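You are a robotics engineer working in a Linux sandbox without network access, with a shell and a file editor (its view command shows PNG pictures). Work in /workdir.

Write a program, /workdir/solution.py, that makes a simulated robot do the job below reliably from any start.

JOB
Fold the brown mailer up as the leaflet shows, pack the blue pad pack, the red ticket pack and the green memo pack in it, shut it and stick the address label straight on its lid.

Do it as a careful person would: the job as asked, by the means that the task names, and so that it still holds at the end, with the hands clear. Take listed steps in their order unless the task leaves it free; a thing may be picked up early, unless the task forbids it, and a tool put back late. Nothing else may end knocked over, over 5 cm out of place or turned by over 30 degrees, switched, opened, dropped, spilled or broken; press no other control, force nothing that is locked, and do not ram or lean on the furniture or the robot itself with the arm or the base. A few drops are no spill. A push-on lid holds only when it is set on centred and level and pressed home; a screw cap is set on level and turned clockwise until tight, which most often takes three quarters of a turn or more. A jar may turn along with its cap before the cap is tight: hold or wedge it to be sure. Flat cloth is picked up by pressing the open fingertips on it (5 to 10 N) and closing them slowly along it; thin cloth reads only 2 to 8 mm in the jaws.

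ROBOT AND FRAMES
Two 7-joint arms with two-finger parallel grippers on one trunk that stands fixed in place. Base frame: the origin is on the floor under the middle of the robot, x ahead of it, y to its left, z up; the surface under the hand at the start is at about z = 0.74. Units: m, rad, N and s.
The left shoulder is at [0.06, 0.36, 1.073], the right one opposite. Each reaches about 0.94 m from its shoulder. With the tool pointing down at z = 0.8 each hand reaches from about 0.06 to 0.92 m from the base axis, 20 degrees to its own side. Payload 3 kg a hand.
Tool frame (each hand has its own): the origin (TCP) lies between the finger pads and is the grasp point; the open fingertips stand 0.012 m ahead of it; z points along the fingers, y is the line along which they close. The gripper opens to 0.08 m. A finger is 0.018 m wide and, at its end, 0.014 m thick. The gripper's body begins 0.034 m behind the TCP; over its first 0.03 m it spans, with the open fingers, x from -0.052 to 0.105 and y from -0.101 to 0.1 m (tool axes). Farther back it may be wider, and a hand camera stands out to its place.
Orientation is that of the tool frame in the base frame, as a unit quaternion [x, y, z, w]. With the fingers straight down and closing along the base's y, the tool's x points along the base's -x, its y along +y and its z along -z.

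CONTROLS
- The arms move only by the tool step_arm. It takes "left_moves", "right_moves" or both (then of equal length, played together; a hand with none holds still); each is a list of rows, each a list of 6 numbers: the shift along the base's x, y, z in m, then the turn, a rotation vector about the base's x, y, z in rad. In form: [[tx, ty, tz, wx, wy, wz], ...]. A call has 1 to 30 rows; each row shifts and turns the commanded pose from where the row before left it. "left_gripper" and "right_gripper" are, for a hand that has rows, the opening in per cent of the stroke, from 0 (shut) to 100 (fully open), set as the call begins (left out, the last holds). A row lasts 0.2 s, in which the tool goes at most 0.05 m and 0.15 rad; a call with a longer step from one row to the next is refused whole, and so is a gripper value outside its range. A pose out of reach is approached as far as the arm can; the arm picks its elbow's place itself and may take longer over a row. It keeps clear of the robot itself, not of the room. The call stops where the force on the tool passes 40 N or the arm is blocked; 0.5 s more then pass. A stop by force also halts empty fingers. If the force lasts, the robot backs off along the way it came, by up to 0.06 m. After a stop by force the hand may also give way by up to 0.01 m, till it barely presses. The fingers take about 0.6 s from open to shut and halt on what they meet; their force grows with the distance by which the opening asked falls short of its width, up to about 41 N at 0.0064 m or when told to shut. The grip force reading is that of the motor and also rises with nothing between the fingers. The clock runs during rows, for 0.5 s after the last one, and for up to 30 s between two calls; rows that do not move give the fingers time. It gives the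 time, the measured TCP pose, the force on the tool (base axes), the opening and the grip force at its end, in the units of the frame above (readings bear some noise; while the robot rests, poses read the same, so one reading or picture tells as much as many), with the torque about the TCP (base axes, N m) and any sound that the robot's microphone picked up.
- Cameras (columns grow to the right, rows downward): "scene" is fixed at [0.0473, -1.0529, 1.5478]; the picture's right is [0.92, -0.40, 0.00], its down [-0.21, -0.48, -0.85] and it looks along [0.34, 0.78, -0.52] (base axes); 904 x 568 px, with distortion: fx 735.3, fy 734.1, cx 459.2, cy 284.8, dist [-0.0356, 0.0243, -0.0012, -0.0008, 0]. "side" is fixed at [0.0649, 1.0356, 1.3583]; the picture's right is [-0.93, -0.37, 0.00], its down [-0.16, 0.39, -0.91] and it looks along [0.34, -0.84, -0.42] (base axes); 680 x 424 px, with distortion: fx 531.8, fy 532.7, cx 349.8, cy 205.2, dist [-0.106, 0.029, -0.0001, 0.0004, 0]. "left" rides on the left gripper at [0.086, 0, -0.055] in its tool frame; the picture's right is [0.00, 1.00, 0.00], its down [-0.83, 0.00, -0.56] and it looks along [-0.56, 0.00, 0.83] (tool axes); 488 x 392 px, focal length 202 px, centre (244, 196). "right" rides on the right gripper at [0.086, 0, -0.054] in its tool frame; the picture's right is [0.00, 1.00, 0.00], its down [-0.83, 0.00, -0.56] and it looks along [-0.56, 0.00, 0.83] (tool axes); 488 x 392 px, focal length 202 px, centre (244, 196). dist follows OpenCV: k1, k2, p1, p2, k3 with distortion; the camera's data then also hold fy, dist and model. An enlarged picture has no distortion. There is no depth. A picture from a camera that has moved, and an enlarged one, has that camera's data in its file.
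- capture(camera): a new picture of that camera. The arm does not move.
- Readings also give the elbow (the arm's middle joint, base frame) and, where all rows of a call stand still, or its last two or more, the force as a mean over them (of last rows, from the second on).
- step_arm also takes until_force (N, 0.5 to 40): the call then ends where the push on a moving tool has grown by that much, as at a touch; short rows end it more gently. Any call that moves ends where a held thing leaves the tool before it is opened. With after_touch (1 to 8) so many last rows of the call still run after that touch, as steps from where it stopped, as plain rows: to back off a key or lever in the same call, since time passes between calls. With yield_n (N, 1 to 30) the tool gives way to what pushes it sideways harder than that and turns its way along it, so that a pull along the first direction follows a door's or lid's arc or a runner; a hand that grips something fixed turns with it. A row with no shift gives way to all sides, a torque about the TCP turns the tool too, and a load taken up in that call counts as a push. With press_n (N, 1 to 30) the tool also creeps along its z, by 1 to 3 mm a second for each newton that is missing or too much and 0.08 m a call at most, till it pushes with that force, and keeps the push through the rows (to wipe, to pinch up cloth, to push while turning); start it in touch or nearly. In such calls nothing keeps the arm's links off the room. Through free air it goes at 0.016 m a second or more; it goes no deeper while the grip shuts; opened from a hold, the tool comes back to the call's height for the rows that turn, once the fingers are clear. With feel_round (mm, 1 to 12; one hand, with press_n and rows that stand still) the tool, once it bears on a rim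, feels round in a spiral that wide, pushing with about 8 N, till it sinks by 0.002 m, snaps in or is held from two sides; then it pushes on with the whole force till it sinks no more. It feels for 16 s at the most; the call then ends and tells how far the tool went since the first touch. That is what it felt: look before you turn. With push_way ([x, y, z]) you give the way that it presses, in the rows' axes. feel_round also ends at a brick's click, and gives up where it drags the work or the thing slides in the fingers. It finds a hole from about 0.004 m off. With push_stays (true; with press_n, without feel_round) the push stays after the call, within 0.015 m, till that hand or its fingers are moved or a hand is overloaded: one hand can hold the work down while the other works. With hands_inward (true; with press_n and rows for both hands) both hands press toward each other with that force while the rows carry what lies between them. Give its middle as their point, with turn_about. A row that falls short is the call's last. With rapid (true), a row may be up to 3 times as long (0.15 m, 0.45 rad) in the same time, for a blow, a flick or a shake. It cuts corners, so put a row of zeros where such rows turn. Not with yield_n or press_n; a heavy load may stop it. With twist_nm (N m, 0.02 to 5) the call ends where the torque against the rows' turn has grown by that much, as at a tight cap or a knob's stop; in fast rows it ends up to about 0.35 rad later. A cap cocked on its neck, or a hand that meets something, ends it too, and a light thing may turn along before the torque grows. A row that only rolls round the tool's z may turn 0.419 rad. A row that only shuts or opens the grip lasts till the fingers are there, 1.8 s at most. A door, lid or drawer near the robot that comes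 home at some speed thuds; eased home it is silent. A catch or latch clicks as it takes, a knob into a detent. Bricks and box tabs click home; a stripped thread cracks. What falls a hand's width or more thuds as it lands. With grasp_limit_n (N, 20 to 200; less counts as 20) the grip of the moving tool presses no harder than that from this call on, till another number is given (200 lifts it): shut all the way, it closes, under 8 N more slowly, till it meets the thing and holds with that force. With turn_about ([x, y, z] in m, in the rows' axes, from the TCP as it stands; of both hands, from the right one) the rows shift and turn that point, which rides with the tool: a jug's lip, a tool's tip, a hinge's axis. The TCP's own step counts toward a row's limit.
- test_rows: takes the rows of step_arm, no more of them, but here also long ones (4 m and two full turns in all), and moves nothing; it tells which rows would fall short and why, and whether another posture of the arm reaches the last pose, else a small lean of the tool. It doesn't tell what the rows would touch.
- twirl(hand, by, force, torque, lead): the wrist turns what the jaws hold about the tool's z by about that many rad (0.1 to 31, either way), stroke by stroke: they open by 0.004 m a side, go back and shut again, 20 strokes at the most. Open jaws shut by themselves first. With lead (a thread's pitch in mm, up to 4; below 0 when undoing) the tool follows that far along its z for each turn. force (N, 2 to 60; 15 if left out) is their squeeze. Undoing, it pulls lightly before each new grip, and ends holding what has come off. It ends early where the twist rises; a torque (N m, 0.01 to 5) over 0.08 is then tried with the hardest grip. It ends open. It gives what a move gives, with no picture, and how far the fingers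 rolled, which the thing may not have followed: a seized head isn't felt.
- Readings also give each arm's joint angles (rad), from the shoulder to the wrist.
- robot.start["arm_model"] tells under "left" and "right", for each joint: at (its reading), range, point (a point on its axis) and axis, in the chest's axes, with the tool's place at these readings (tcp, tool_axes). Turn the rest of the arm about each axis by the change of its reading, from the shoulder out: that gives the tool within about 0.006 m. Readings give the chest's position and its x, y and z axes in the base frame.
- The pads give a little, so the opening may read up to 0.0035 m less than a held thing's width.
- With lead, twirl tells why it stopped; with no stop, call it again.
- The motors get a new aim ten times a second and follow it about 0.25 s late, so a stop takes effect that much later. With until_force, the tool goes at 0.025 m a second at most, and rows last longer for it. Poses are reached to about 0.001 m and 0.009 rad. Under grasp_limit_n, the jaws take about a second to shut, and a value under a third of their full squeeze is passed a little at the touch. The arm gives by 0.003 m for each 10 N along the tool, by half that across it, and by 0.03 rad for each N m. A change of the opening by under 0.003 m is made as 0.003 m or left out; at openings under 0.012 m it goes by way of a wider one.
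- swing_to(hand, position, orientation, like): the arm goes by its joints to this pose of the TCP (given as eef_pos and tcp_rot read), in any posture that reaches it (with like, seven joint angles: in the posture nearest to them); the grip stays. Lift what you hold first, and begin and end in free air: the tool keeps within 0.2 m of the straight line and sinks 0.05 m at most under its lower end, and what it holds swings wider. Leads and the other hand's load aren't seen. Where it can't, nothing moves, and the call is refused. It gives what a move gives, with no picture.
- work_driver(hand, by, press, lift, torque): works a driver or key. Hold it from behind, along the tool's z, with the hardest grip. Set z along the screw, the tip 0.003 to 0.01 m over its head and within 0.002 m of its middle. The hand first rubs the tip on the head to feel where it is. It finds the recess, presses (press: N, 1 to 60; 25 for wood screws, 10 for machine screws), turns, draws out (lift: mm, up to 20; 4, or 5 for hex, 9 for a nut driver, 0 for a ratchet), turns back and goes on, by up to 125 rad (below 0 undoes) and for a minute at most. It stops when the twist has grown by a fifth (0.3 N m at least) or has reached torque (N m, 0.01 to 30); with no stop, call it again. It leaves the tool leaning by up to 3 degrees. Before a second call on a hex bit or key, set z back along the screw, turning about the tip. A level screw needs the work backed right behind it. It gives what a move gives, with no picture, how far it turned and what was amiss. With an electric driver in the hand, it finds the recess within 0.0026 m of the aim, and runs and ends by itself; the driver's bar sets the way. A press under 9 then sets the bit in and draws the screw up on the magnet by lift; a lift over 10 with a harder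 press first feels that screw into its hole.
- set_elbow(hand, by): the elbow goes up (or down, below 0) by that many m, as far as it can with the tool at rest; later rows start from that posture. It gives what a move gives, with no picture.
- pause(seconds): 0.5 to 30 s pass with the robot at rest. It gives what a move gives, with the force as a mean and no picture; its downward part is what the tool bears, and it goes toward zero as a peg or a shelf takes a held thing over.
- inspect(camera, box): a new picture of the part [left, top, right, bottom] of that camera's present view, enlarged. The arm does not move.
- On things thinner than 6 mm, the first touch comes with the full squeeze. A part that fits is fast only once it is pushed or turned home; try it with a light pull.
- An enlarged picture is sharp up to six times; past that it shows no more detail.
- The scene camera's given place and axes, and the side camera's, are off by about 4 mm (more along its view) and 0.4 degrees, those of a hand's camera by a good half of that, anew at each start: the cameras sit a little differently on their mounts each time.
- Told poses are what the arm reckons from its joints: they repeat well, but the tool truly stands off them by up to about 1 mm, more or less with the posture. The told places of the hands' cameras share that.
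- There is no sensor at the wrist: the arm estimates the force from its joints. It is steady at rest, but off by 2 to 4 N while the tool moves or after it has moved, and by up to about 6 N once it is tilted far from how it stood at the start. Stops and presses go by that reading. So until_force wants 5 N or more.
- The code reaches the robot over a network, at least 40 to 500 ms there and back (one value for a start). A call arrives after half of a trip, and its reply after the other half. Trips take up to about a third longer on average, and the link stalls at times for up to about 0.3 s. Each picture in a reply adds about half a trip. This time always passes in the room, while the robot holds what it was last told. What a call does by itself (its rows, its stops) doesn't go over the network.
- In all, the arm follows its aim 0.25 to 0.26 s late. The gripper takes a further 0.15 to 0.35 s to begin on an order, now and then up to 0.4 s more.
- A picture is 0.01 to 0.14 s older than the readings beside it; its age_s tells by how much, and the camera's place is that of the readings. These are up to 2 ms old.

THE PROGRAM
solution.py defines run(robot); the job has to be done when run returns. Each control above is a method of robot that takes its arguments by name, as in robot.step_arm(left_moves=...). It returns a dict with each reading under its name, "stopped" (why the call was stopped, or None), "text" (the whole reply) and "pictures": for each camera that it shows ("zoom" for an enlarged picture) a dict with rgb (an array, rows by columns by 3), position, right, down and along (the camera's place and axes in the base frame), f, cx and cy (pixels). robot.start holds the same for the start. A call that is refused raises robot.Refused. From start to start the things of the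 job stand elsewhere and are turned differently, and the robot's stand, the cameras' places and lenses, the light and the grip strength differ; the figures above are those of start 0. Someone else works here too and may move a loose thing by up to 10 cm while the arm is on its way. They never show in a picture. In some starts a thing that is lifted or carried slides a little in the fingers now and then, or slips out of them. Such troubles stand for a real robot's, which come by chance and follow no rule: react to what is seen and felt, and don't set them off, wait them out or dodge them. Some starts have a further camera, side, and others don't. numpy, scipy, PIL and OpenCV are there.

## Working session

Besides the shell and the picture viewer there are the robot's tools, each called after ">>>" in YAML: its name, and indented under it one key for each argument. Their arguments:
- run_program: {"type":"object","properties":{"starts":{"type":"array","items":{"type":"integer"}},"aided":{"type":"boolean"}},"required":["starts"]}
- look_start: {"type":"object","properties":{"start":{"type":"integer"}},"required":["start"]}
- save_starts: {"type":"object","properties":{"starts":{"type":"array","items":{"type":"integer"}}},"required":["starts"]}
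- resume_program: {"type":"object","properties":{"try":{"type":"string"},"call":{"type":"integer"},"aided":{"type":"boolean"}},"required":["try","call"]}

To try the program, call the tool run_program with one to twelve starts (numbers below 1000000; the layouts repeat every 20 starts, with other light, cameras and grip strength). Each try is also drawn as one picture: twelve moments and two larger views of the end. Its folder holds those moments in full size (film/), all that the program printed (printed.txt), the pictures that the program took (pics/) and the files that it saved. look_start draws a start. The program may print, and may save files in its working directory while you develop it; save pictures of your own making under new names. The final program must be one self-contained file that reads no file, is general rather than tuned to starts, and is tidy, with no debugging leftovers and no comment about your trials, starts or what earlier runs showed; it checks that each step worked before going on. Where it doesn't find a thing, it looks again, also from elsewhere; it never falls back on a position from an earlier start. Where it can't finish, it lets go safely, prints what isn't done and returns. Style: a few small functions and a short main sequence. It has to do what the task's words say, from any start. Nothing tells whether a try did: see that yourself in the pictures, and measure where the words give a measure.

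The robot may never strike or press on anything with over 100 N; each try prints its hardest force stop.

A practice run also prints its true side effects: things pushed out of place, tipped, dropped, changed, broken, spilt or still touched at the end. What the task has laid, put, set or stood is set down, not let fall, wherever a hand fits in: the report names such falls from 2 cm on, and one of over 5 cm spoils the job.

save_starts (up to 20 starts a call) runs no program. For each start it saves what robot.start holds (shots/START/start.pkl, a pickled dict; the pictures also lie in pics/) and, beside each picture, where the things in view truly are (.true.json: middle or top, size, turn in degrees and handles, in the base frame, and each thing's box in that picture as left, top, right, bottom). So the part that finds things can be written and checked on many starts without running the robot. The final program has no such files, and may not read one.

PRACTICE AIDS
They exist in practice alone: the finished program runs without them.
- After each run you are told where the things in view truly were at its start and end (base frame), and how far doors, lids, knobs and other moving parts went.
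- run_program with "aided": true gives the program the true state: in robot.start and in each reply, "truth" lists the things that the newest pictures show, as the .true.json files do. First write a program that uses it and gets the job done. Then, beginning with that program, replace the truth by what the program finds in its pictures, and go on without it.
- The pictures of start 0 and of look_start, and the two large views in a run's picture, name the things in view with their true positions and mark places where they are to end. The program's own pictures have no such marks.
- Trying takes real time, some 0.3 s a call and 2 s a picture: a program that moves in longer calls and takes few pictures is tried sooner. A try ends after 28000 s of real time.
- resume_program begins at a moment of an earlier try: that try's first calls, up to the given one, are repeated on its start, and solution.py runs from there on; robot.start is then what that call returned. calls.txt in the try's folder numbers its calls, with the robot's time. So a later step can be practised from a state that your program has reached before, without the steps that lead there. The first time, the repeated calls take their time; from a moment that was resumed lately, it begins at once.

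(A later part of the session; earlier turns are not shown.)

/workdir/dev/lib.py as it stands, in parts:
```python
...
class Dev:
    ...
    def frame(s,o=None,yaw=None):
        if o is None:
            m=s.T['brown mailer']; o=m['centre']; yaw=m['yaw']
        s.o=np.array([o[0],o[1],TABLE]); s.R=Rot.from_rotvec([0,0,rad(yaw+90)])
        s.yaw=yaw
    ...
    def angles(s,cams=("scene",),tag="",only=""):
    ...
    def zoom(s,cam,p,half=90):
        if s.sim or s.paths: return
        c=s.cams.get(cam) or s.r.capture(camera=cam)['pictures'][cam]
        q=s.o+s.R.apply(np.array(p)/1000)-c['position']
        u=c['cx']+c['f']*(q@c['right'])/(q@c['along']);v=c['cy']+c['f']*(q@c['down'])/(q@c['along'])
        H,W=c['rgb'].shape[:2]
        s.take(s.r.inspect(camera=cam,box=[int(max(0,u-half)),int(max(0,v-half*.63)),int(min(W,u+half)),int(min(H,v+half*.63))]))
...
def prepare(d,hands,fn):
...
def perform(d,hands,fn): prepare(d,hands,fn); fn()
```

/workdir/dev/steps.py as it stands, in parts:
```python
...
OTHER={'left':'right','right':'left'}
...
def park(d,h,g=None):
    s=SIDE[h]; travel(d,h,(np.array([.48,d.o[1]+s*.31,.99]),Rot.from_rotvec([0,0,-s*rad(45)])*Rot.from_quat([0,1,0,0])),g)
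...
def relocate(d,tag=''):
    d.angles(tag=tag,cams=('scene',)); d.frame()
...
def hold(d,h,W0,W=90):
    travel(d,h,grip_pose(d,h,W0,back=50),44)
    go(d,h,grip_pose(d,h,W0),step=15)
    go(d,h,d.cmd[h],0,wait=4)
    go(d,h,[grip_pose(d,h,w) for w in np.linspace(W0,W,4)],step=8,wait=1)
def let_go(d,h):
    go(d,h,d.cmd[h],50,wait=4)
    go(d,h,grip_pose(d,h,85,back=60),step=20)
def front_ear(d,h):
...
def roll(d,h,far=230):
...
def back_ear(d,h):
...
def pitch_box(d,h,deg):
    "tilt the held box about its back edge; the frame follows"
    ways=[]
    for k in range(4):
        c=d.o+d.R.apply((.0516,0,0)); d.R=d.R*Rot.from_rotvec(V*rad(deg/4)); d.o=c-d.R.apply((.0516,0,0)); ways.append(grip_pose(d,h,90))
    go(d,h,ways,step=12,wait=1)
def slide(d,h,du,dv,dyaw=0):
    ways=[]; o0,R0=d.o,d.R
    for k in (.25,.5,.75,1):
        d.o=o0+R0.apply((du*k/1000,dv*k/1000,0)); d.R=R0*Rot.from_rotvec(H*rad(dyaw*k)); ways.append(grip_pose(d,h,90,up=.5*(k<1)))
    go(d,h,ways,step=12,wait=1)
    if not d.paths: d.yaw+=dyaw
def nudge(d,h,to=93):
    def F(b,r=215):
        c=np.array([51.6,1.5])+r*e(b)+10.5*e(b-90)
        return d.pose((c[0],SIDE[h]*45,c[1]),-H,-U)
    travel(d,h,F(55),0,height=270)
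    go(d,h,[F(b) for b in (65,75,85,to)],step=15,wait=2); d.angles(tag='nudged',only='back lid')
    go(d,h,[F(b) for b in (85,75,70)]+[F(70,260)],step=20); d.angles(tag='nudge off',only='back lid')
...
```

```bash
cd /workdir && wc -l dev/*.py && cat dev/lib.py
```

```text
   36 dev/arms.py
   88 dev/batch.py
   11 dev/dry.py
    8 dev/e1.py
   11 dev/e2.py
   18 dev/e3.py
   32 dev/e_roll1.py
   27 dev/e_roll2.py
   74 dev/kin.py
   18 dev/layouts.py
  161 dev/lib.py
   21 dev/scan.py
  168 dev/sim.py
  175 dev/steps.py
   22 dev/tools.py
  870 total
import numpy as np, json, pickle
from scipy.spatial.transform import Rotation as Rot, Slerp
np.set_printoptions(precision=1,suppress=True,linewidth=200)
TABLE=0.74
def unit(v):
    v=np.array(v,float); return v/np.linalg.norm(v)
def rad(d): return np.radians(d)
BODY=np.array([(x,y,z) for x,y,z in [(sx*a,sy*b,c) for sx in(-1,1) for sy in(-1,1) for a,b,c in((14,96,-34),(20,102,-42),(30,104,-105))]]
  +[(-52,y,z) for y in(-25,25) for z in(-44,-84)]+[(x,y,z) for y in(-15,15) for x,z in((90,-47),(106,-66))])/1000
def lowest(p,M): return (p+M.apply(BODY))[:,2].min()-TABLE
class Dev:
    def __init__(s,robot):
        s.r=robot; s.sim=type(robot).__name__=='Sim'; s.view={}; s.free=False; s.strict=not s.sim; s.cams={}; s.last=robot.start; s.T={}; s.cmd={}; s.paths=None; s.quiet=()
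        s.kin={h:Kin(robot.start if 'arm_model' in robot.start else MODEL,h) for h in ('left','right')}
        s.take(robot.start)
        if 'left_eef_pos' not in robot.start or robot.start['time_s']>0:
            s.take(robot.pause(seconds=0.5)); s.take(robot.capture(camera='scene'))
        for h in ('left','right'): s.sync(h)
    def sync(s,h):
        if not s.paths: s.cmd[h]=(np.array(s.last[h+'_eef_pos']),Rot.from_quat(s.last[h+'_tcp_rot']))
    def take(s,r):
        if 'left_eef_pos' in r: s.last=r
        s.cams.update(r.get('pictures') or {})
        s.fresh={t['name']:t for t in r.get('truth') or []}
        s.T.update(s.fresh)
        return r
    def frame(s,o=None,yaw=None):
        if o is None:
            m=s.T['brown mailer']; o=m['centre']; yaw=m['yaw']
        s.o=np.array([o[0],o[1],TABLE]); s.R=Rot.from_rotvec([0,0,rad(yaw+90)])
        s.yaw=yaw
    def pose(s,p,z=(0,0,-1),x=(-1,0,0),at=(0,0,12)):
        z=unit(z); x=np.array(x,float); x=unit(x-z*(x@z))
        M=s.R*Rot.from_matrix(np.c_[x,np.cross(z,x),z])
        return s.o+s.R.apply(np.array(p)/1000)-M.apply(np.array(at)/1000),M
    def tip(s,h,at=(0,0,12)):
        M=Rot.from_quat(s.last[h+'_tcp_rot'])
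        return s.R.inv().apply(np.array(s.last[h+'_eef_pos'])+M.apply(np.array(at)/1000)-s.o)*1000
    def force(s,h): return s.R.inv().apply(s.last[h+'_force'])
    def move(s,left=None,right=None,step=30,turn=0.12,lg=None,rg=None,wait=0,tag='',**kw):
        ways={h:(w if isinstance(w,list) else [w]) for h,w in (('left',left),('right',right)) if w is not None}
        if s.paths:
            for h,w in ways.items(): s.paths[h]+=w; s.cmd[h]=w[-1]
            return
        n=max(len(w) for w in ways.values())
        rows={h:[] for h in ways}
        for i in range(n):
            d={}
            for h,w in ways.items():
                p,M=w[min(i,len(w)-1)]; p0,M0=s.cmd[h]
                assert lowest(p,M)>0.004 or s.free,('body low',h,tag,lowest(p,M))
                d[h]=np.r_[p-p0,(M*M0.inv()).as_rotvec()]; s.cmd[h]=(p,M)
            k=int(max(max(np.linalg.norm(x[:3])*1000/step,np.linalg.norm(x[3:])/turn) for x in d.values()))+1
            for h in ways: rows[h]+=[list(d[h]/k)]*k
        for h in ways: rows[h]+=[[0]*6]*wait
        N=len(next(iter(rows.values())))
        for i in range(0,N,30):
            a={h+'_moves':rows[h][i:i+30] for h in ways}
            if lg is not None and i==0: a['left_gripper']=lg
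            if rg is not None and i==0: a['right_gripper']=rg
            r=s.take(s.r.step_arm(**a,**kw))
            if 'out of reach' in r['text']:
                print('  SHORT',tag,[l for l in r['text'].split('\n') if 'out of reach' in l])
                if s.strict: raise RuntimeError('short')
                for h in ways: s.sync(h)
                break
            if r['stopped']:
                'as much as was asked' in r['stopped'] or print('  STOPPED',r['stopped'][:120])
                goal={h:s.cmd[h] for h in ways}
                for h in ways: s.sync(h)
                if 'left the tool' in r['stopped']: return s.move(**goal,step=step,turn=turn,wait=wait,tag=tag,**kw)
                if s.strict and 'as much as' not in r['stopped']: s.show('stop'); raise RuntimeError('stop')
                break
        if tag: s.show(tag,ways)
        return r
    def show(s,tag,hands=('left','right')):
        out=f"[{s.last['time_s']:.1f}] {tag}:"
        for h in hands:
            e=s.R.inv().apply(np.array(s.last[h+'_eef_pos'])-s.cmd[h][0])*1000
            a=np.degrees((Rot.from_quat(s.last[h+'_tcp_rot'])*s.cmd[h][1].inv()).magnitude())
            out+=f" {h[0].upper()} tip{s.tip(h)} err{e} {a:.1f}d F{s.force(h)} w{s.last[h+'_gripper_width']*1000:.1f}"
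        print(out)
        for l in s.last['text'].split('\n'):
            if not l.startswith(('time_s','left_','right_','chest','left joints','right joints','stops so far','stopped in','left hand out','right hand out')): print('     ',l)
    def angles(s,cams=("scene",),tag="",only=""):
        if tag.split(" ")[0] in s.quiet: return
        if s.paths: return
        F={}
        for c in cams:
            if c=='side' and not s.sim and 'side' not in s.cams: continue
            s.take(s.r.capture(camera=c)); F.update(s.fresh)
        m=F.get('brown mailer')
        o=''
        if m:
            q=s.R.inv().apply(np.array(m['centre'])-s.o)*1000
            o=f"@{q[0]:.0f},{q[1]:.0f},{q[2]:.0f},{m['yaw']-s.yaw:.0f}d t{m['tilt']}"
        sh=lambda n:n[13:].replace('left ','l').replace('right ','r').replace(' wall','').replace('wall ','').replace('lid wing','wing').replace(' flap','').replace('front ear','fe').replace('back ear','be')
        A=' '.join(f"{sh(n)}={t['now']:.0f}" for n,t in sorted(F.items()) if 'now' in t and abs(t['now'])>2.5 and (not only or sh(n) in only.split()))
        print(f' {tag}',o,A,'|',s.r.contacts() if s.sim else '')
        if s.sim and s.view: s.r.snap(tag,**s.view)
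    def zoom(s,cam,p,half=90):
        if s.sim or s.paths: return
        c=s.cams.get(cam) or s.r.capture(camera=cam)['pictures'][cam]
        q=s.o+s.R.apply(np.array(p)/1000)-c['position']
        u=c['cx']+c['f']*(q@c['right'])/(q@c['along']);v=c['cy']+c['f']*(q@c['down'])/(q@c['along'])
        H,W=c['rgb'].shape[:2]
        s.take(s.r.inspect(camera=cam,box=[int(max(0,u-half)),int(max(0,v-half*.63)),int(min(W,u+half)),int(min(H,v+half*.63))]))
    def unpin(s,h,up=40):
        p,M=s.cmd[h]; s.move(**{h:(p+(0,0,up/1000),M)},step=10,wait=1); s.sync(h)
    def pin(s,h,p,z,x,n=25):
        p=np.array(p,float)
        s.move(**{h:s.pose(p+(0,0,60),z,x)})
        s.move(**{h:s.pose(p+(0,0,14),z,x)},step=15)
        s.move(**{h:s.pose(p,z,x)},until_force=6,step=2)
        s.move(**{h:s.cmd[h]},wait=8,press_n=n,push_way=[0,0,-1],push_stays=True)
def e(a): return np.array([np.cos(rad(a)),np.sin(rad(a))])
def pt(a,b,s,off=1.5): return np.array([83.2,1.5])+71.1*e(a)+6.7*e((a+b)/2)+s*e(b)+off*e(b-90)

MODEL={'arm_model': {'left': {'at': [0.15481, 0.03805, 0.10123, 2.13244, -0.00471, 0.97162, 0.25918], 'range': [[-2.86234, 2.86234], [-1.72788, 1.72788], [-2.86234, 2.86234], [0.10472, 3.03687], [-2.86234, 2.86234], [-0.57596, 3.12414], [-3.64774, 2.07694]], 'point': [[0.06, 0.36, 0.0], [0.06, 0.36, 0.0], [0.0719, 0.3581, 0.3158], [0.1516, 0.3373, 0.3126], [0.5032, 0.2447, 0.1641], [0.5032, 0.2447, 0.1641], [0.5883, 0.2222, 0.0571]], 'axis': [[0.0, 0.0, -1.0], [0.1541, 0.9881, 0.0], [-0.0376, 0.0059, -0.9993], [0.2531, 0.9674, -0.0038], [-0.7982, 0.2111, 0.5642], [0.2557, 0.9668, 0.0], [0.0003, -0.0001, 1.0]], 'slides': [False, False, False, False, False, False, False], 'tcp': [0.5883, 0.2222, -0.0429], 'tool_axes': [[-1.0, -0.0005, 0.0003], [-0.0005, 1.0, 0.0001], [-0.0003, 0.0001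, -1.0]]}, 'right': {'at': [0.21694, -0.1878, 0.09128, 2.39843, 0.02059, 0.93044, 0.29444], 'range': [[-2.86234, 2.86234], [-1.72788, 1.72788], [-2.86234, 2.86234], [0.10472, 3.03687], [-2.86234, 2.86234], [-0.57596, 3.12414], [-3.64774, 2.07694]], 'point': [[0.06, -0.36, 0.0], [0.06, -0.36, 0.0], [0.0024, -0.3727, 0.3104], [0.0796, -0.348, 0.3258], [0.4209, -0.2428, 0.1624], [0.4209, -0.2428, 0.1624], [0.5051, -0.2174, 0.0554]], 'axis': [[0.0, 0.0, 1.0], [-0.2152, 0.9766, 0.0], [-0.1823, -0.0402, 0.9824], [-0.3018, 0.9532, -0.017], [0.7673, 0.2323, -0.5977], [-0.2901, 0.957, -0.0005], [-0.0001, -0.0006, -1.0]], 'slides': [False, False, False, False, False, False, False], 'tcp': [0.5051, -0.2174, -0.0446], 'tool_axes': [[-1.0, 0.0002, 0.0001], [0.0002, 1.0, -0.0006], [-0.0001, -0.0006, -1.0]]}}, 'chest position': [0, 0, 1.0731]}
class Kin:
    def __init__(s,start,h):
        m=start['arm_model'][h]; ch=np.array(start['chest position']); s.s=1 if h=='left' else -1
        s.q0=np.array(m['at']); s.lim=np.array(m['range']); s.P=np.array(m['point'])+ch
        s.A=np.array([unit(a) for a in m['axis']]); s.tcp=np.array(m['tcp'])+ch; s.M=np.array(m['tool_axes']).T
        s.K=np.array([np.cross(np.eye(3),a) for a in s.A]); s.K2=s.K@s.K
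    def fk(s,q):
        N=len(q); t=(q-s.q0)[:,:,None,None]; Rs=np.eye(3)+np.sin(t)*s.K+(1-np.cos(t))*s.K2
        R=np.tile(np.eye(3),(N,1,1)); t=np.zeros((N,3)); P=np.empty((N,7,3)); A=np.empty((N,7,3))
        for i in range(7):
            P[:,i]=R@s.P[i]+t; A[:,i]=R@s.A[i]; R=R@Rs[:,i]; t=P[:,i]-R@s.P[i]
        return R@s.tcp+t,R@s.M,P,A
    def step(s,q,p,M,q1=None):
        x,R,P,A=s.fk(q); e=np.c_[p-x,Rot.from_matrix(M@R.transpose(0,2,1)).as_rotvec()*.2]
        J=np.concatenate([np.cross(A,x[:,None]-P),A*.2],2).transpose(0,2,1)
        Ji=J.transpose(0,2,1)@np.linalg.inv(J@J.transpose(0,2,1)+1e-5*np.eye(6)); dq=(Ji@e[...,None])[...,0]
        if q1 is not None: dq+=(np.eye(7)-Ji@J)[:,:,0]*(q1-q[:,0])[:,None]
        return q+dq*np.minimum(1,.3/(np.abs(dq).max(1,keepdims=True)+1e-9)),P,J
    def postures(s,now,p,M):
        b=-np.arctan2(*(p-s.P[0])[1::-1]); q1=b-s.s*np.arange(-1.25,1.26,.125); q=np.tile(now,(len(q1),1))
        for k in range(63): q=s.step(q,p,M.as_matrix(),q1 if k<60 else None)[0]
        return q
    def rate(s,q,path,o,v):
        worst=np.full((3,len(q)),9.); Q=[]
        for (p0,M0),(p,M) in zip(path,path[1:]):
            w=(M*M0.inv()).as_rotvec(); n=int(max(np.linalg.norm(p-p0)/.015,np.linalg.norm(w)/.05))+1
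            for k in range(1,n+1):
                q,P,J=s.step(q,p0+(p-p0)*k/n,(Rot.from_rotvec(w*k/n)*M0).as_matrix())
                worst=np.minimum(worst,[np.minimum(q-s.lim[:,0],s.lim[:,1]-q).min(1)/.3,np.linalg.svd(J,compute_uv=False)[:,-1]/.06,((s.s*(P[:,3:5]-o)@v).min(1)-.04)/.08])
        return worst
def prepare(d,hands,fn):
    "rehearse fn, then put each of the hands in the posture that suits it best"
    keep=(dict(d.cmd),d.o,d.R); d.paths={h:[d.cmd[h]] for h in SIDE}; fn(); paths=d.paths; d.paths=None; d.cmd,d.o,d.R=keep
    if d.sim: return
    for h in hands.split():
        K=d.kin[h]; p,M=d.cmd[h]; now=np.array(d.last[h+'_joint angles']); q=np.r_[K.postures(now,p,M),now[None]]
        W=K.rate(q,paths[h],d.o,d.R.apply(V)); sc=np.minimum(W.min(0),1)+.05*np.minimum(W,2).mean(0)
        rob=np.minimum(sc[1:-2],np.minimum(sc[:-3],sc[2:-1])); k=rob.argmax()+1
        stay=sc[-1]>min(rob.max(),1)-.05 and rob[np.abs(q[1:-2]-now).max(1).argmin()]>min(rob.max(),1)-.15
        print('  plan',h,''.join('.' if x<0 else str(min(9,int(x*10))) for x in sc),'stay' if stay else k,np.array2string(W[:,-1 if stay else k],precision=2))
        if not stay: d.take(d.r.swing_to(hand=h,position=list(p),orientation=list(M.as_quat()),like=list(q[k]))); d.sync(h)
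def perform(d,hands,fn): prepare(d,hands,fn); fn()
```

```bash
cd /workdir && cat dev/steps.py && cat dev/e1.py && cat dev/e3.py
```

```text
U,V,H=np.eye(3)
SIDE={'left':1,'right':-1}
OTHER={'left':'right','right':'left'}
def lean(out,deg):
    "finger direction whose top leans along out"
    return -H*np.cos(rad(deg))-out*np.sin(rad(deg))
def go(d,h,w,g=None,**kw):
    if g is not None: kw[h[0]+'g']=g/.8
    return d.move(**{h:w},**kw)
def upright(M):
    z=M.apply(H); a=np.cross(z,-H); n=np.linalg.norm(a)
    return Rot.from_rotvec(a/max(n,1e-9)*np.arcsin(min(n,1)))*M
def travel(d,h,pose,g=None,height=200):
    "up, over, down"
    p,M=d.cmd[h]; q,N=pose; z=max(TABLE+height/1000,q[2])
    half=lambda M,p:Slerp([0,1],Rot.concatenate([M,upright(M)]))(np.clip((z-p[2])/.2,0,1))
    go(d,h,[(np.r_[p[:2],max(z,p[2])],half(M,p)),(np.r_[q[:2],z],half(N,q)),pose],g,step=45,turn=.14)
def park(d,h,g=None):
    s=SIDE[h]; travel(d,h,(np.array([.48,d.o[1]+s*.31,.99]),Rot.from_rotvec([0,0,-s*rad(45)])*Rot.from_quat([0,1,0,0])),g)
def pin(d,h,p,out,tilt,x,n=28,g=72):
    p=np.array(p,float); z=lean(out,tilt); at=(9*np.sign(out@x),0,12)
    travel(d,h,d.pose(p+30*H,z,x,at),g)
    go(d,h,d.pose(p+9*H,z,x,at),step=10)
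    go(d,h,d.pose(p-3*H,z,x,at),until_force=6,step=2)
    go(d,h,d.cmd[h],wait=8,press_n=n,push_way=[0,0,-1],push_stays=True)
def turned(vec,axis,deg): return Rot.from_rotvec(axis*rad(deg)).apply(vec)
def relocate(d,tag=''):
    d.angles(tag=tag,cams=('scene',)); d.frame()
def drag(d,h,du):
    z=lean(U,0); at=(0,0,12)
    travel(d,h,d.pose((10,0,25),z,-U),72)
    go(d,h,d.pose((10,0,9),z,-U),step=10)
    go(d,h,d.pose((10,0,-3),z,-U),until_force=6,step=2)
    p,M=d.cmd[h]
    go(d,h,(p+d.R.apply(U*du/1000),M),step=4,press_n=8,push_way=[0,0,-1],wait=1)
    d.unpin(h); relocate(d,'dragged')
def front_wall(d,h):
    v=SIDE[h]*35
    def F(b,r,tilt,z=12):
        c=np.array([51.6,1.5])+r*e(b)+1.5*e(b-90)
        return d.pose((-c[0],v,c[1]),lean(-U,tilt),-U,(-9,0,z))
    d.free=True
    travel(d,h,F(20,90,14,2),0)
    go(d,h,[F(0,84,14,2),F(0,76,14,2)],step=10)
    go(d,h,[F(0,69,14,2)]+[F(b,69,14+b/4,2) for b in range(4,40,5)],step=4); d.angles(tag='front 39')
    d.free=False
    go(d,h,[F(b,68,24,2) for b in range(45,76,6)],step=8); d.angles(tag='front 75')
    for bs in ((85,95,105),(115,125,135),(143,)):
        go(d,h,[F(b,58,20) for b in bs],step=6,wait=1,tag='' if d.sim or bs[0]<140 else 'x'); d.angles(tag=f'front {bs[-1]}')
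    go(d,h,d.cmd[h],wait=50)
    go(d,h,[F(b,60,20) for b in (130,110,90,70)]+[F(55,70,20),F(65,130,10)],step=20)
def grip_pose(d,h,W,up=0,back=0,pitch=0,tip=0,far=230):
    s=SIDE[h]; T=lambda x:turned(x,V,W-90+pitch); K=lambda x:turned(x,U,-s*tip)
    return d.pose(np.array([51.6,s*far,up])+turned(-103.2*U,V,pitch)+K(s*(HV-far)*V+1.5*H+T((52+back)*H)),K(T(lean(s*V,HL))),K(T(s*V)))
def hold(d,h,W0,W=90):
    travel(d,h,grip_pose(d,h,W0,back=50),44)
    go(d,h,grip_pose(d,h,W0),step=15)
    go(d,h,d.cmd[h],0,wait=4)
    go(d,h,[grip_pose(d,h,w) for w in np.linspace(W0,W,4)],step=8,wait=1)
def let_go(d,h):
    go(d,h,d.cmd[h],50,wait=4)
    go(d,h,grip_pose(d,h,85,back=60),step=20)
def front_ear(d,h):
    s=SIDE[h]
    def F(g,z=38,r=36):
        c=np.array([-51.6,s*80,z])
        along=s*V*np.cos(rad(g))+U*np.sin(rad(g)); back=-U*np.cos(rad(g))+s*V*np.sin(rad(g))
        reach=1.5+9*abs(back[0])+6.75*abs(back[1])
        return d.pose(c+along*r+back*reach,-H,-U,(0,-s*42.75,12))
    travel(d,h,F(-15),72)
    for gs in ((0,15,30,45,60),(75,90,105,120),(135,145,152)):
        go(d,h,[F(g) for g in gs],step=8,wait=1); d.angles(tag=f'fe {gs[-1]}')
    go(d,h,d.cmd[h],wait=25)
    go(d,h,[F(g) for g in (130,110,90,70)]+[F(70,100)],step=20); d.angles(tag='fe off')
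def touch(d,p,n,z,x,yc=0,half=13.5):
    "pose with the fingertip's end resting on the plane through p with outward normal n"
    x=unit(x-z*(x@z)); y=np.cross(z,x)
    return d.pose(p+n*(9*abs(x@n)+half*abs(y@n)),z,x,(0,yc,12))
def roll(d,h,far=230):
    s=SIDE[h]; o=OTHER[h]; out=s*V
    def P(a,t,i,r,up=0):
        c=np.array([83.2,1.5+up])+71.1*e(a)+6.7*e(a+t)+r*e(a+t+i)+1.5*e(a+t+i-90); return c[0]*out+c[1]*H
    def N(b): n=e(b-90); return n[0]*out+n[1]*H
    def F(p,tilt,z): return d.pose(p+25*U,lean(out,tilt),out,(-9,0,z))
    def T(a,t,i,r,al,yaw=90,w=0,u=0):
        z=lean(out,al); x=turned(unit(out-z*(z@out)),z,-s*yaw)
        return touch(d,P(a,t,i,r)+u*U,N(a+t+i),z,x,*((-s*(w/2+6.75),6.75) if w else ()))
    travel(d,h,F(P(0,0,0,90,28),20,-6),0)
    go(d,o,grip_pose(d,o,90,tip=np.degrees(28/(230+far)),far=far),step=6,wait=2); d.angles(tag='raised')
    go(d,h,F(P(0,0,0,68,28),20,-6),step=8)
    d.move(**{o:grip_pose(d,o,90),h:F(P(7,7,6,67),24,-6)},step=4,wait=1); d.angles(tag='lowered')
    go(d,h,[F(P(a,7,6,67),30,-6) for a in range(12,37,6)]+[F(P(a,7,6,67),30+(a-36)*.3,0) for a in range(42,61,6)],step=10); d.angles(tag='side 46')
    go(d,h,[T(70,7,6,54,28,0,u=20)]+[T(76,7,6,52,25,y) for y in (20,40,60,75,90)],step=10,wait=1); d.angles(tag='yawed')
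    go(d,h,T(76,7,6,52,25,w=64),step=30)
    go(d,h,d.cmd[h],64,wait=4)
    go(d,h,[T(a,t,9,50,25,w=64) for a,t in ((84,8),(90,12),(90,30),(90,45),(90,58))],step=8,wait=1); d.angles(tag='top 58')
    go(d,h,[T(90,t,10,46,20,w=64,u=7) for t in (70,82,92)],step=8,wait=1); d.angles(tag='top 92')
    for t,i,al in ((105,12,12),(108,25,5),(108,38,-3)):
        c=P(90,t,i,40); w=(85-c@out)/np.cos(rad(al))
        go(d,h,d.pose(c+7*U,lean(out,al),-U,(0,-s*w/2,12)),step=6,wait=1)
        go(d,h,d.cmd[h],w,wait=3); d.angles(tag=f'roll {t},{i} w{w:.0f}')
    def S(al,w,hc): return d.pose(7*U+85*out+hc*H,lean(out,al),-U,(0,s*w/2,-6 if al<0 else 12))
    go(d,h,S(-13,34,50),step=6,wait=1); d.angles(tag='leaned')
    for w in (28,22,19):
        go(d,h,S(-13,w,50),w if w>19 else 0,step=2,wait=3); d.angles(tag=f'w{w}')
    go(d,h,S(0,10,30),step=6,wait=2,tag='' if d.sim else 'x'); d.angles(tag='upright')
    go(d,h,d.cmd[h],wait=20,press_n=30,tag='down'); d.angles(tag='down')
    d.unpin(h,12); go(d,h,d.cmd[h],40,wait=5)
    go(d,h,d.pose((0,s*80,130))); d.angles(tag='up')
def start_back(d,h):
    "h holds the front wall; the other hand pins the back wall"
    o=OTHER[h]; s=SIDE[h]
    pin(d,o,(100,-s*28,0),U,36,-U,20)
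    go(d,h,[grip_pose(d,h,90-b*.62,pitch=b) for b in range(8,65,8)],step=15,wait=3,tag='' if d.sim else 'x'); d.angles(tag='base up')
    go(d,h,[grip_pose(d,h,90-b*.62,pitch=b) for b in range(56,19,-9)],step=15); d.angles(tag='base 20')
    p,M=d.cmd[o]; go(d,o,(p+d.R.apply((0,-s*.06,.2)),M),step=20); d.sync(o)
    go(d,h,[grip_pose(d,h,90-b*.62,pitch=b) for b in (10,0)],step=15,wait=1); d.angles(tag='base down')
def back_wall(d,h):
    s=SIDE[h]; out=s*V; o=OTHER[h]
    def F(b,v=67.5,r=190):
        c=np.array([51.6,1.5])+r*e(b)+17*e(b-90)
        return d.pose((c[0],s*v,c[1]),lean(out,55),-out,(0,0,-3))
    travel(d,h,F(20,100),0,height=150)
    go(d,h,[F(20),F(32),F(38)],step=15); d.angles(tag='under')
    let_go(d,o); d.angles(tag='let go')
    pin(d,o,(0,-s*180,0),-out,24,-out,g=50); d.angles(tag='pinned')
    for bs in ((44,52,60),(70,80,90,100),(110,120,130),(136,142)):
        go(d,h,[F(b) for b in bs],step=20,wait=1); d.angles(tag=f'back {bs[-1]}')
    go(d,h,d.cmd[h],wait=50)
    go(d,h,[F(b) for b in (130,115,100,85,70)]+[F(68,190)],step=30); d.angles(tag='back off')
def back_ear(d,h):
    s=SIDE[h]
    def F(g,tilt,z=42,du=0,dv=0,r=38):
        c=np.array([51.6+du,s*(80+dv),z])
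        along=s*V*np.cos(rad(g))-U*np.sin(rad(g)); back=U*np.cos(rad(g))+s*V*np.sin(rad(g))
        fore=9/np.cos(rad(tilt))+max(0,60-z)*np.tan(rad(tilt))*(g<90)
        reach=1.5+fore*abs(back[0])+6.75*abs(back[1])
        x=turned(-U,V,-tilt)
        return d.pose(c+along*r+back*reach,turned(lean(-U,tilt),x,s*SL*np.clip(1.5-g/60,.3,1)),x,(0,-s*(BW/2+6.75),12))
    travel(d,h,F(0,T0,70,-25,20),BW)
    go(d,h,[F(0,T0,49,-10,20),F(0,T0,49,DU,20),F(0,T0,49,DU)],step=10); d.angles(tag='behind')
    for gs in (((0,T0,48,0),(15,T0,47),(30,38,45)),((45,36,44),(60,33),(75,28),(90,25,40,2)),((105,25,38,4),(120,25,38,7),(135,28,38,10),(145,30,38,13),(153,30,38,16))):
        go(d,h,[F(*g) for g in gs],step=8,wait=1); d.angles(tag=f'be {gs[-1][0]}')
    go(d,h,d.cmd[h],wait=25)
    go(d,h,[F(g,25,40,5) for g in (130,110,90,75)]+[F(75,20,100,-20)],step=20); d.angles(tag='be off')
DU=20;BW=72;SL=18;T0=40;HL=20;HV=58
def pitch_box(d,h,deg):
    "tilt the held box about its back edge; the frame follows"
    ways=[]
    for k in range(4):
        c=d.o+d.R.apply((.0516,0,0)); d.R=d.R*Rot.from_rotvec(V*rad(deg/4)); d.o=c-d.R.apply((.0516,0,0)); ways.append(grip_pose(d,h,90))
    go(d,h,ways,step=12,wait=1)
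def slide(d,h,du,dv,dyaw=0):
    ways=[]; o0,R0=d.o,d.R
    for k in (.25,.5,.75,1):
        d.o=o0+R0.apply((du*k/1000,dv*k/1000,0)); d.R=R0*Rot.from_rotvec(H*rad(dyaw*k)); ways.append(grip_pose(d,h,90,up=.5*(k<1)))
    go(d,h,ways,step=12,wait=1)
    if not d.paths: d.yaw+=dyaw
def nudge(d,h,to=93):
    def F(b,r=215):
        c=np.array([51.6,1.5])+r*e(b)+10.5*e(b-90)
        return d.pose((c[0],SIDE[h]*45,c[1]),-H,-U)
    travel(d,h,F(55),0,height=270)
    go(d,h,[F(b) for b in (65,75,85,to)],step=15,wait=2); d.angles(tag='nudged',only='back lid')
    go(d,h,[F(b) for b in (85,75,70)]+[F(70,260)],step=20); d.angles(tag='nudge off',only='back lid')
def crease_back(d,h,top=148):
    s=SIDE[h]
    def F(b,r=60):
        c=np.array([51.6,1.5])+r*e(b); n=e(b-90); z=lean(U,np.clip(130-b,5,50))
        return touch(d,np.array([c[0],s*35,c[1]])+1.5*(n[0]*U+n[1]*H),n[0]*U+n[1]*H,z,U)
    p,M=F(66); travel(d,h,(p+d.R.apply((.04,0,.04)),M),0,height=290)
    for bs in ((66,78,90,100,110),(120,128,134),(140,144,top)):
        go(d,h,[F(b) for b in bs],step=8 if bs[0]<120 else 4,wait=1,tag='' if d.sim or bs[0]<120 else 'x'); d.angles(tag=f'crease {bs[-1]}',cams=('scene',h))
    go(d,h,d.cmd[h],wait=50)
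    go(d,h,[F(b) for b in (135,120,105,90,75,66)]+[(p+d.R.apply((.04,0,.04)),M),(p+d.R.apply((.08,s*.05,.15)),M)],step=20); d.angles(tag='crease off',cams=('scene',h))
SIM=dict(angles={'front wall':82,'back wall':78},edge=-100)
def run(robot):
    d=Dev(robot); d.frame()
    park(d,'left'); park(d,'right')
    perform(d,'right',lambda:pin(d,'right',(0,-180,0),-V,24,-V,g=50))
    perform(d,'left',lambda:(crease_back(d,'left'),park(d,'left')))
    d.unpin('right'); park(d,'right')
    d.take(robot.pause(seconds=30)); d.angles(cams=('scene','left','side'))
SIM=dict(angles={'front wall':80,'back wall':79},edge=-100)
def side(d,h,shift,far,skip=False):
    o=OTHER[h]
    def take(): hold(d,o,80); d.angles(tag='held'); slide(d,o,*shift); d.angles(tag='slid'); pitch_box(d,o,20); d.angles(tag='pitched')
    def ear1(): back_ear(d,h); park(d,h); pitch_box(d,o,-20)
    def ear2(): front_ear(d,h); park(d,h)
    def lid(): nudge(d,h); park(d,h)
    def wall(): roll(d,h,far); park(d,h)
    def off(): let_go(d,o); park(d,o)
    if not skip:
        prepare(d,o,lambda:(take(),ear1(),ear2(),wall(),off()))
        take(); perform(d,h,ear1); perform(d,h,ear2)
    perform(d,h,lid); perform(d,h,wall); perform(d,h,lid); off(); relocate(d,h+' side')
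def run(robot):
    d=Dev(robot); d.frame(); d.quiet='fe raised lowered side yawed top roll w28 w22 w19 slid'.split()
    side(d,'left',None,230,True)
    side(d,'right',(-10,90,5),85)
    d.zoom('scene',(0,0,80),130)
```

>>> resume_program:
  try: "030_start18"
  call: 74
  aided: true

```text
start 18: the program ran to its end; ended at 245 s after 30 calls; force stops 0; side effects: none; picture: runs/039_start18/film.png
truly, at the start (base frame, m): brown mailer middle [0.395, -0.028, 0.741], turned -95.0 degrees; blue pad pack middle [0.601, 0.227, 0.748], turned -161.0 degrees; brown mailer inside top [0.399, -0.029, 0.743], turned -95.0 degrees; red ticket pack middle [0.578, 0.139, 0.748], turned 178.0 degrees; green memo pack middle [0.365, 0.236, 0.748], turned -151.0 degrees; address label middle [0.562, -0.269, 0.816], turned -122.0 degrees; label feeder middle [0.606, -0.298, 0.777], turned -122.0 degrees; brown mailer right lid wing middle [0.558, -0.14, 0.741], turned to 0.0 degrees (shut 90.0, open 0.0); brown mailer right back ear middle [0.472, -0.138, 0.741], turned to 0.0 degrees (shut 90.0, open 0.0); brown mailer tuck flap middle [0.648, -0.049, 0.741], turned to -0.0 degrees (shut 90.0, open 0.0); brown mailer lid middle [0.567, -0.043, 0.741], turned to -0.0 degrees (shut 90.0, open 0.0); brown mailer left inner wall middle [0.411, 0.167, 0.741], turned to -0.0 degrees (shut 90.0, open 0.0); brown mailer back wall middle [0.482, -0.036, 0.741], turned to -0.0 degrees (shut 90.0, open 0.0); brown mailer left wall top middle [0.408, 0.129, 0.741], turned to -0.0 degrees (shut 90.0, open 0.0); brown mailer right wall top middle [0.382, -0.186, 0.741], turned to -0.0 degrees (shut 90.0, open 0.0); brown mailer right outer wall middle [0.385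, -0.147, 0.741], turned to -0.0 degrees (shut 90.0, open 0.0)
truly, at the end (base frame, m): brown mailer middle [0.366, -0.032, 0.742], turned -97.0 degrees; blue pad pack middle [0.601, 0.227, 0.748], turned -161.0 degrees; brown mailer inside top [0.37, -0.032, 0.743], turned -97.0 degrees; red ticket pack middle [0.578, 0.139, 0.748], turned 178.0 degrees; green memo pack middle [0.362, 0.241, 0.748], turned -156.0 degrees; address label middle [0.562, -0.269, 0.816], turned -122.0 degrees; brown mailer right lid wing middle [0.416, -0.136, 0.861], turned to 0.1 degrees (shut 90.0, open 0.0); label feeder middle [0.606, -0.298, 0.777], turned -122.0 degrees; brown mailer left lid wing middle [0.439, 0.059, 0.861], turned to -1.1 degrees (shut 90.0, open 0.0); brown mailer left inner wall middle [0.388, 0.163, 0.742], turned to 0.2 degrees (shut 90.0, open 0.0); brown mailer right back ear middle [0.411, -0.14, 0.775], turned to -7.0 degrees (shut 90.0, open 0.0); brown mailer left back ear middle [0.435, 0.064, 0.775], turned to -7.0 degrees (shut 90.0, open 0.0); brown mailer right inner wall middle [0.344, -0.226, 0.742], turned to 0.3 degrees (shut 90.0, open 0.0); brown mailer left wall top middle [0.384, 0.125, 0.742], turned to 0.2 degrees (shut 90.0, open 0.0); brown mailer tuck flap middle [0.433, -0.039, 0.943], turned to 0.3 degrees (shut 90.0, open 0.0); brown mailer right wall top middle [0.348, -0.188, 0.742], turned to -0.3 degrees (shut 90.0, open 0.0)
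truly, parts that move: brown mailer right lid wing turns from 90 (shut) to 0 (open) degrees: 0 at the start, 0 to 0.1 on the way, 0.1 at the end; brown mailer right back ear turns from 90 (shut) to 0 (open) degrees: 0 at the start, -18.7 to 0 on the way, -7 at the end; brown mailer tuck flap turns from 90 (shut) to 0 (open) degrees: -0 at the start, -0 to 0.3 on the way, 0.3 at the end; brown mailer lid turns from 90 (shut) to 0 (open) degrees: -0 at the start, -0 to 1.3 on the way, 0.9 at the end; brown mailer left inner wall turns from 90 (shut) to 0 (open) degrees: -0 at the start, -0 to 0.2 on the way, 0.2 at the end; brown mailer back wall turns from 90 (shut) to 0 (open) degrees: -0 at the start, -0 to 144.6 on the way, 84.9 at the end; brown mailer left wall top turns from 90 (shut) to 0 (open) degrees: -0 at the start, -0 to 0.2 on the way, 0.2 at the end; brown mailer right wall top turns from 90 (shut) to 0 (open) degrees: -0 at the start, -0.4 to -0 on the way, -0.3 at the end
  plan right 44332221111000000001.3 stay [0.31 0.39 1.76]
  plan left ...0112233445556667605 17 [1.59 1.02 0.64]
 crease 110 @0,0,2,0d t0 back=110 front=82 | 
[183.5] x: L tip[16.  35.6 50.2] err[0.8 0.5 0.4] 0.2d F[ 1.9 -1.5 -0.4] w0.0
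 crease 134 @0,0,2,0d t0 back=134 front=82 | 
[186.3] x: L tip[ 7.9 35.  42.8] err[4.2 0.  4.8] 0.2d F[ 7.8 -0.5  7.8] w0.0
 crease 148 @-0,1,2,0d t0 back=143 front=82 lbe=-13 rbe=-13 | 
 crease off @-1,1,2,0d t0 front=82 rbe=-7 | 
  @-1,-0,2,0d t0 lbe=-7 rbe=-7 |
```

```bash
cd /workdir && tail -3 runs/039_start18/calls.txt && cat > dev/e3.py <<'E'
SIM=dict(angles={'front wall':81,'back wall':85},edge=-100)
def side(d,h,shift,far,skip=False):
    o=OTHER[h]
    def take(): hold(d,o,80); d.angles(tag='held'); slide(d,o,*shift); d.angles(tag='slid'); pitch_box(d,o,20); d.angles(tag='pitched')
    def ear1(): back_ear(d,h); park(d,h); pitch_box(d,o,-20)
    def ear2(): front_ear(d,h); park(d,h)
    def lid(): nudge(d,h,100); park(d,h)
    def wall(): roll(d,h,far); park(d,h)
    def off(): let_go(d,o); park(d,o)
    if not skip:
        prepare(d,o,lambda:(take(),ear1(),ear2(),wall(),off()))
        take(); perform(d,h,ear1); perform(d,h,ear2)
    perform(d,h,lid); perform(d,h,wall); off(); relocate(d,h+' side')
def run(robot):
    d=Dev(robot); d.frame(); d.quiet='fe raised lowered side yawed top roll w28 w22 w19 slid'.split()
    side(d,'left',(80,0,0),230)
    side(d,'right',(-10,90,5),85)
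    d.zoom('scene',(0,0,80),130)
E
sh mk.sh e3; cat mk.sh
```

```text
102 244.7 s pause
103 244.9 s capture
104 245.3 s capture
cat dev/lib.py dev/steps.py dev/${1:-e1}.py > solution.py
```

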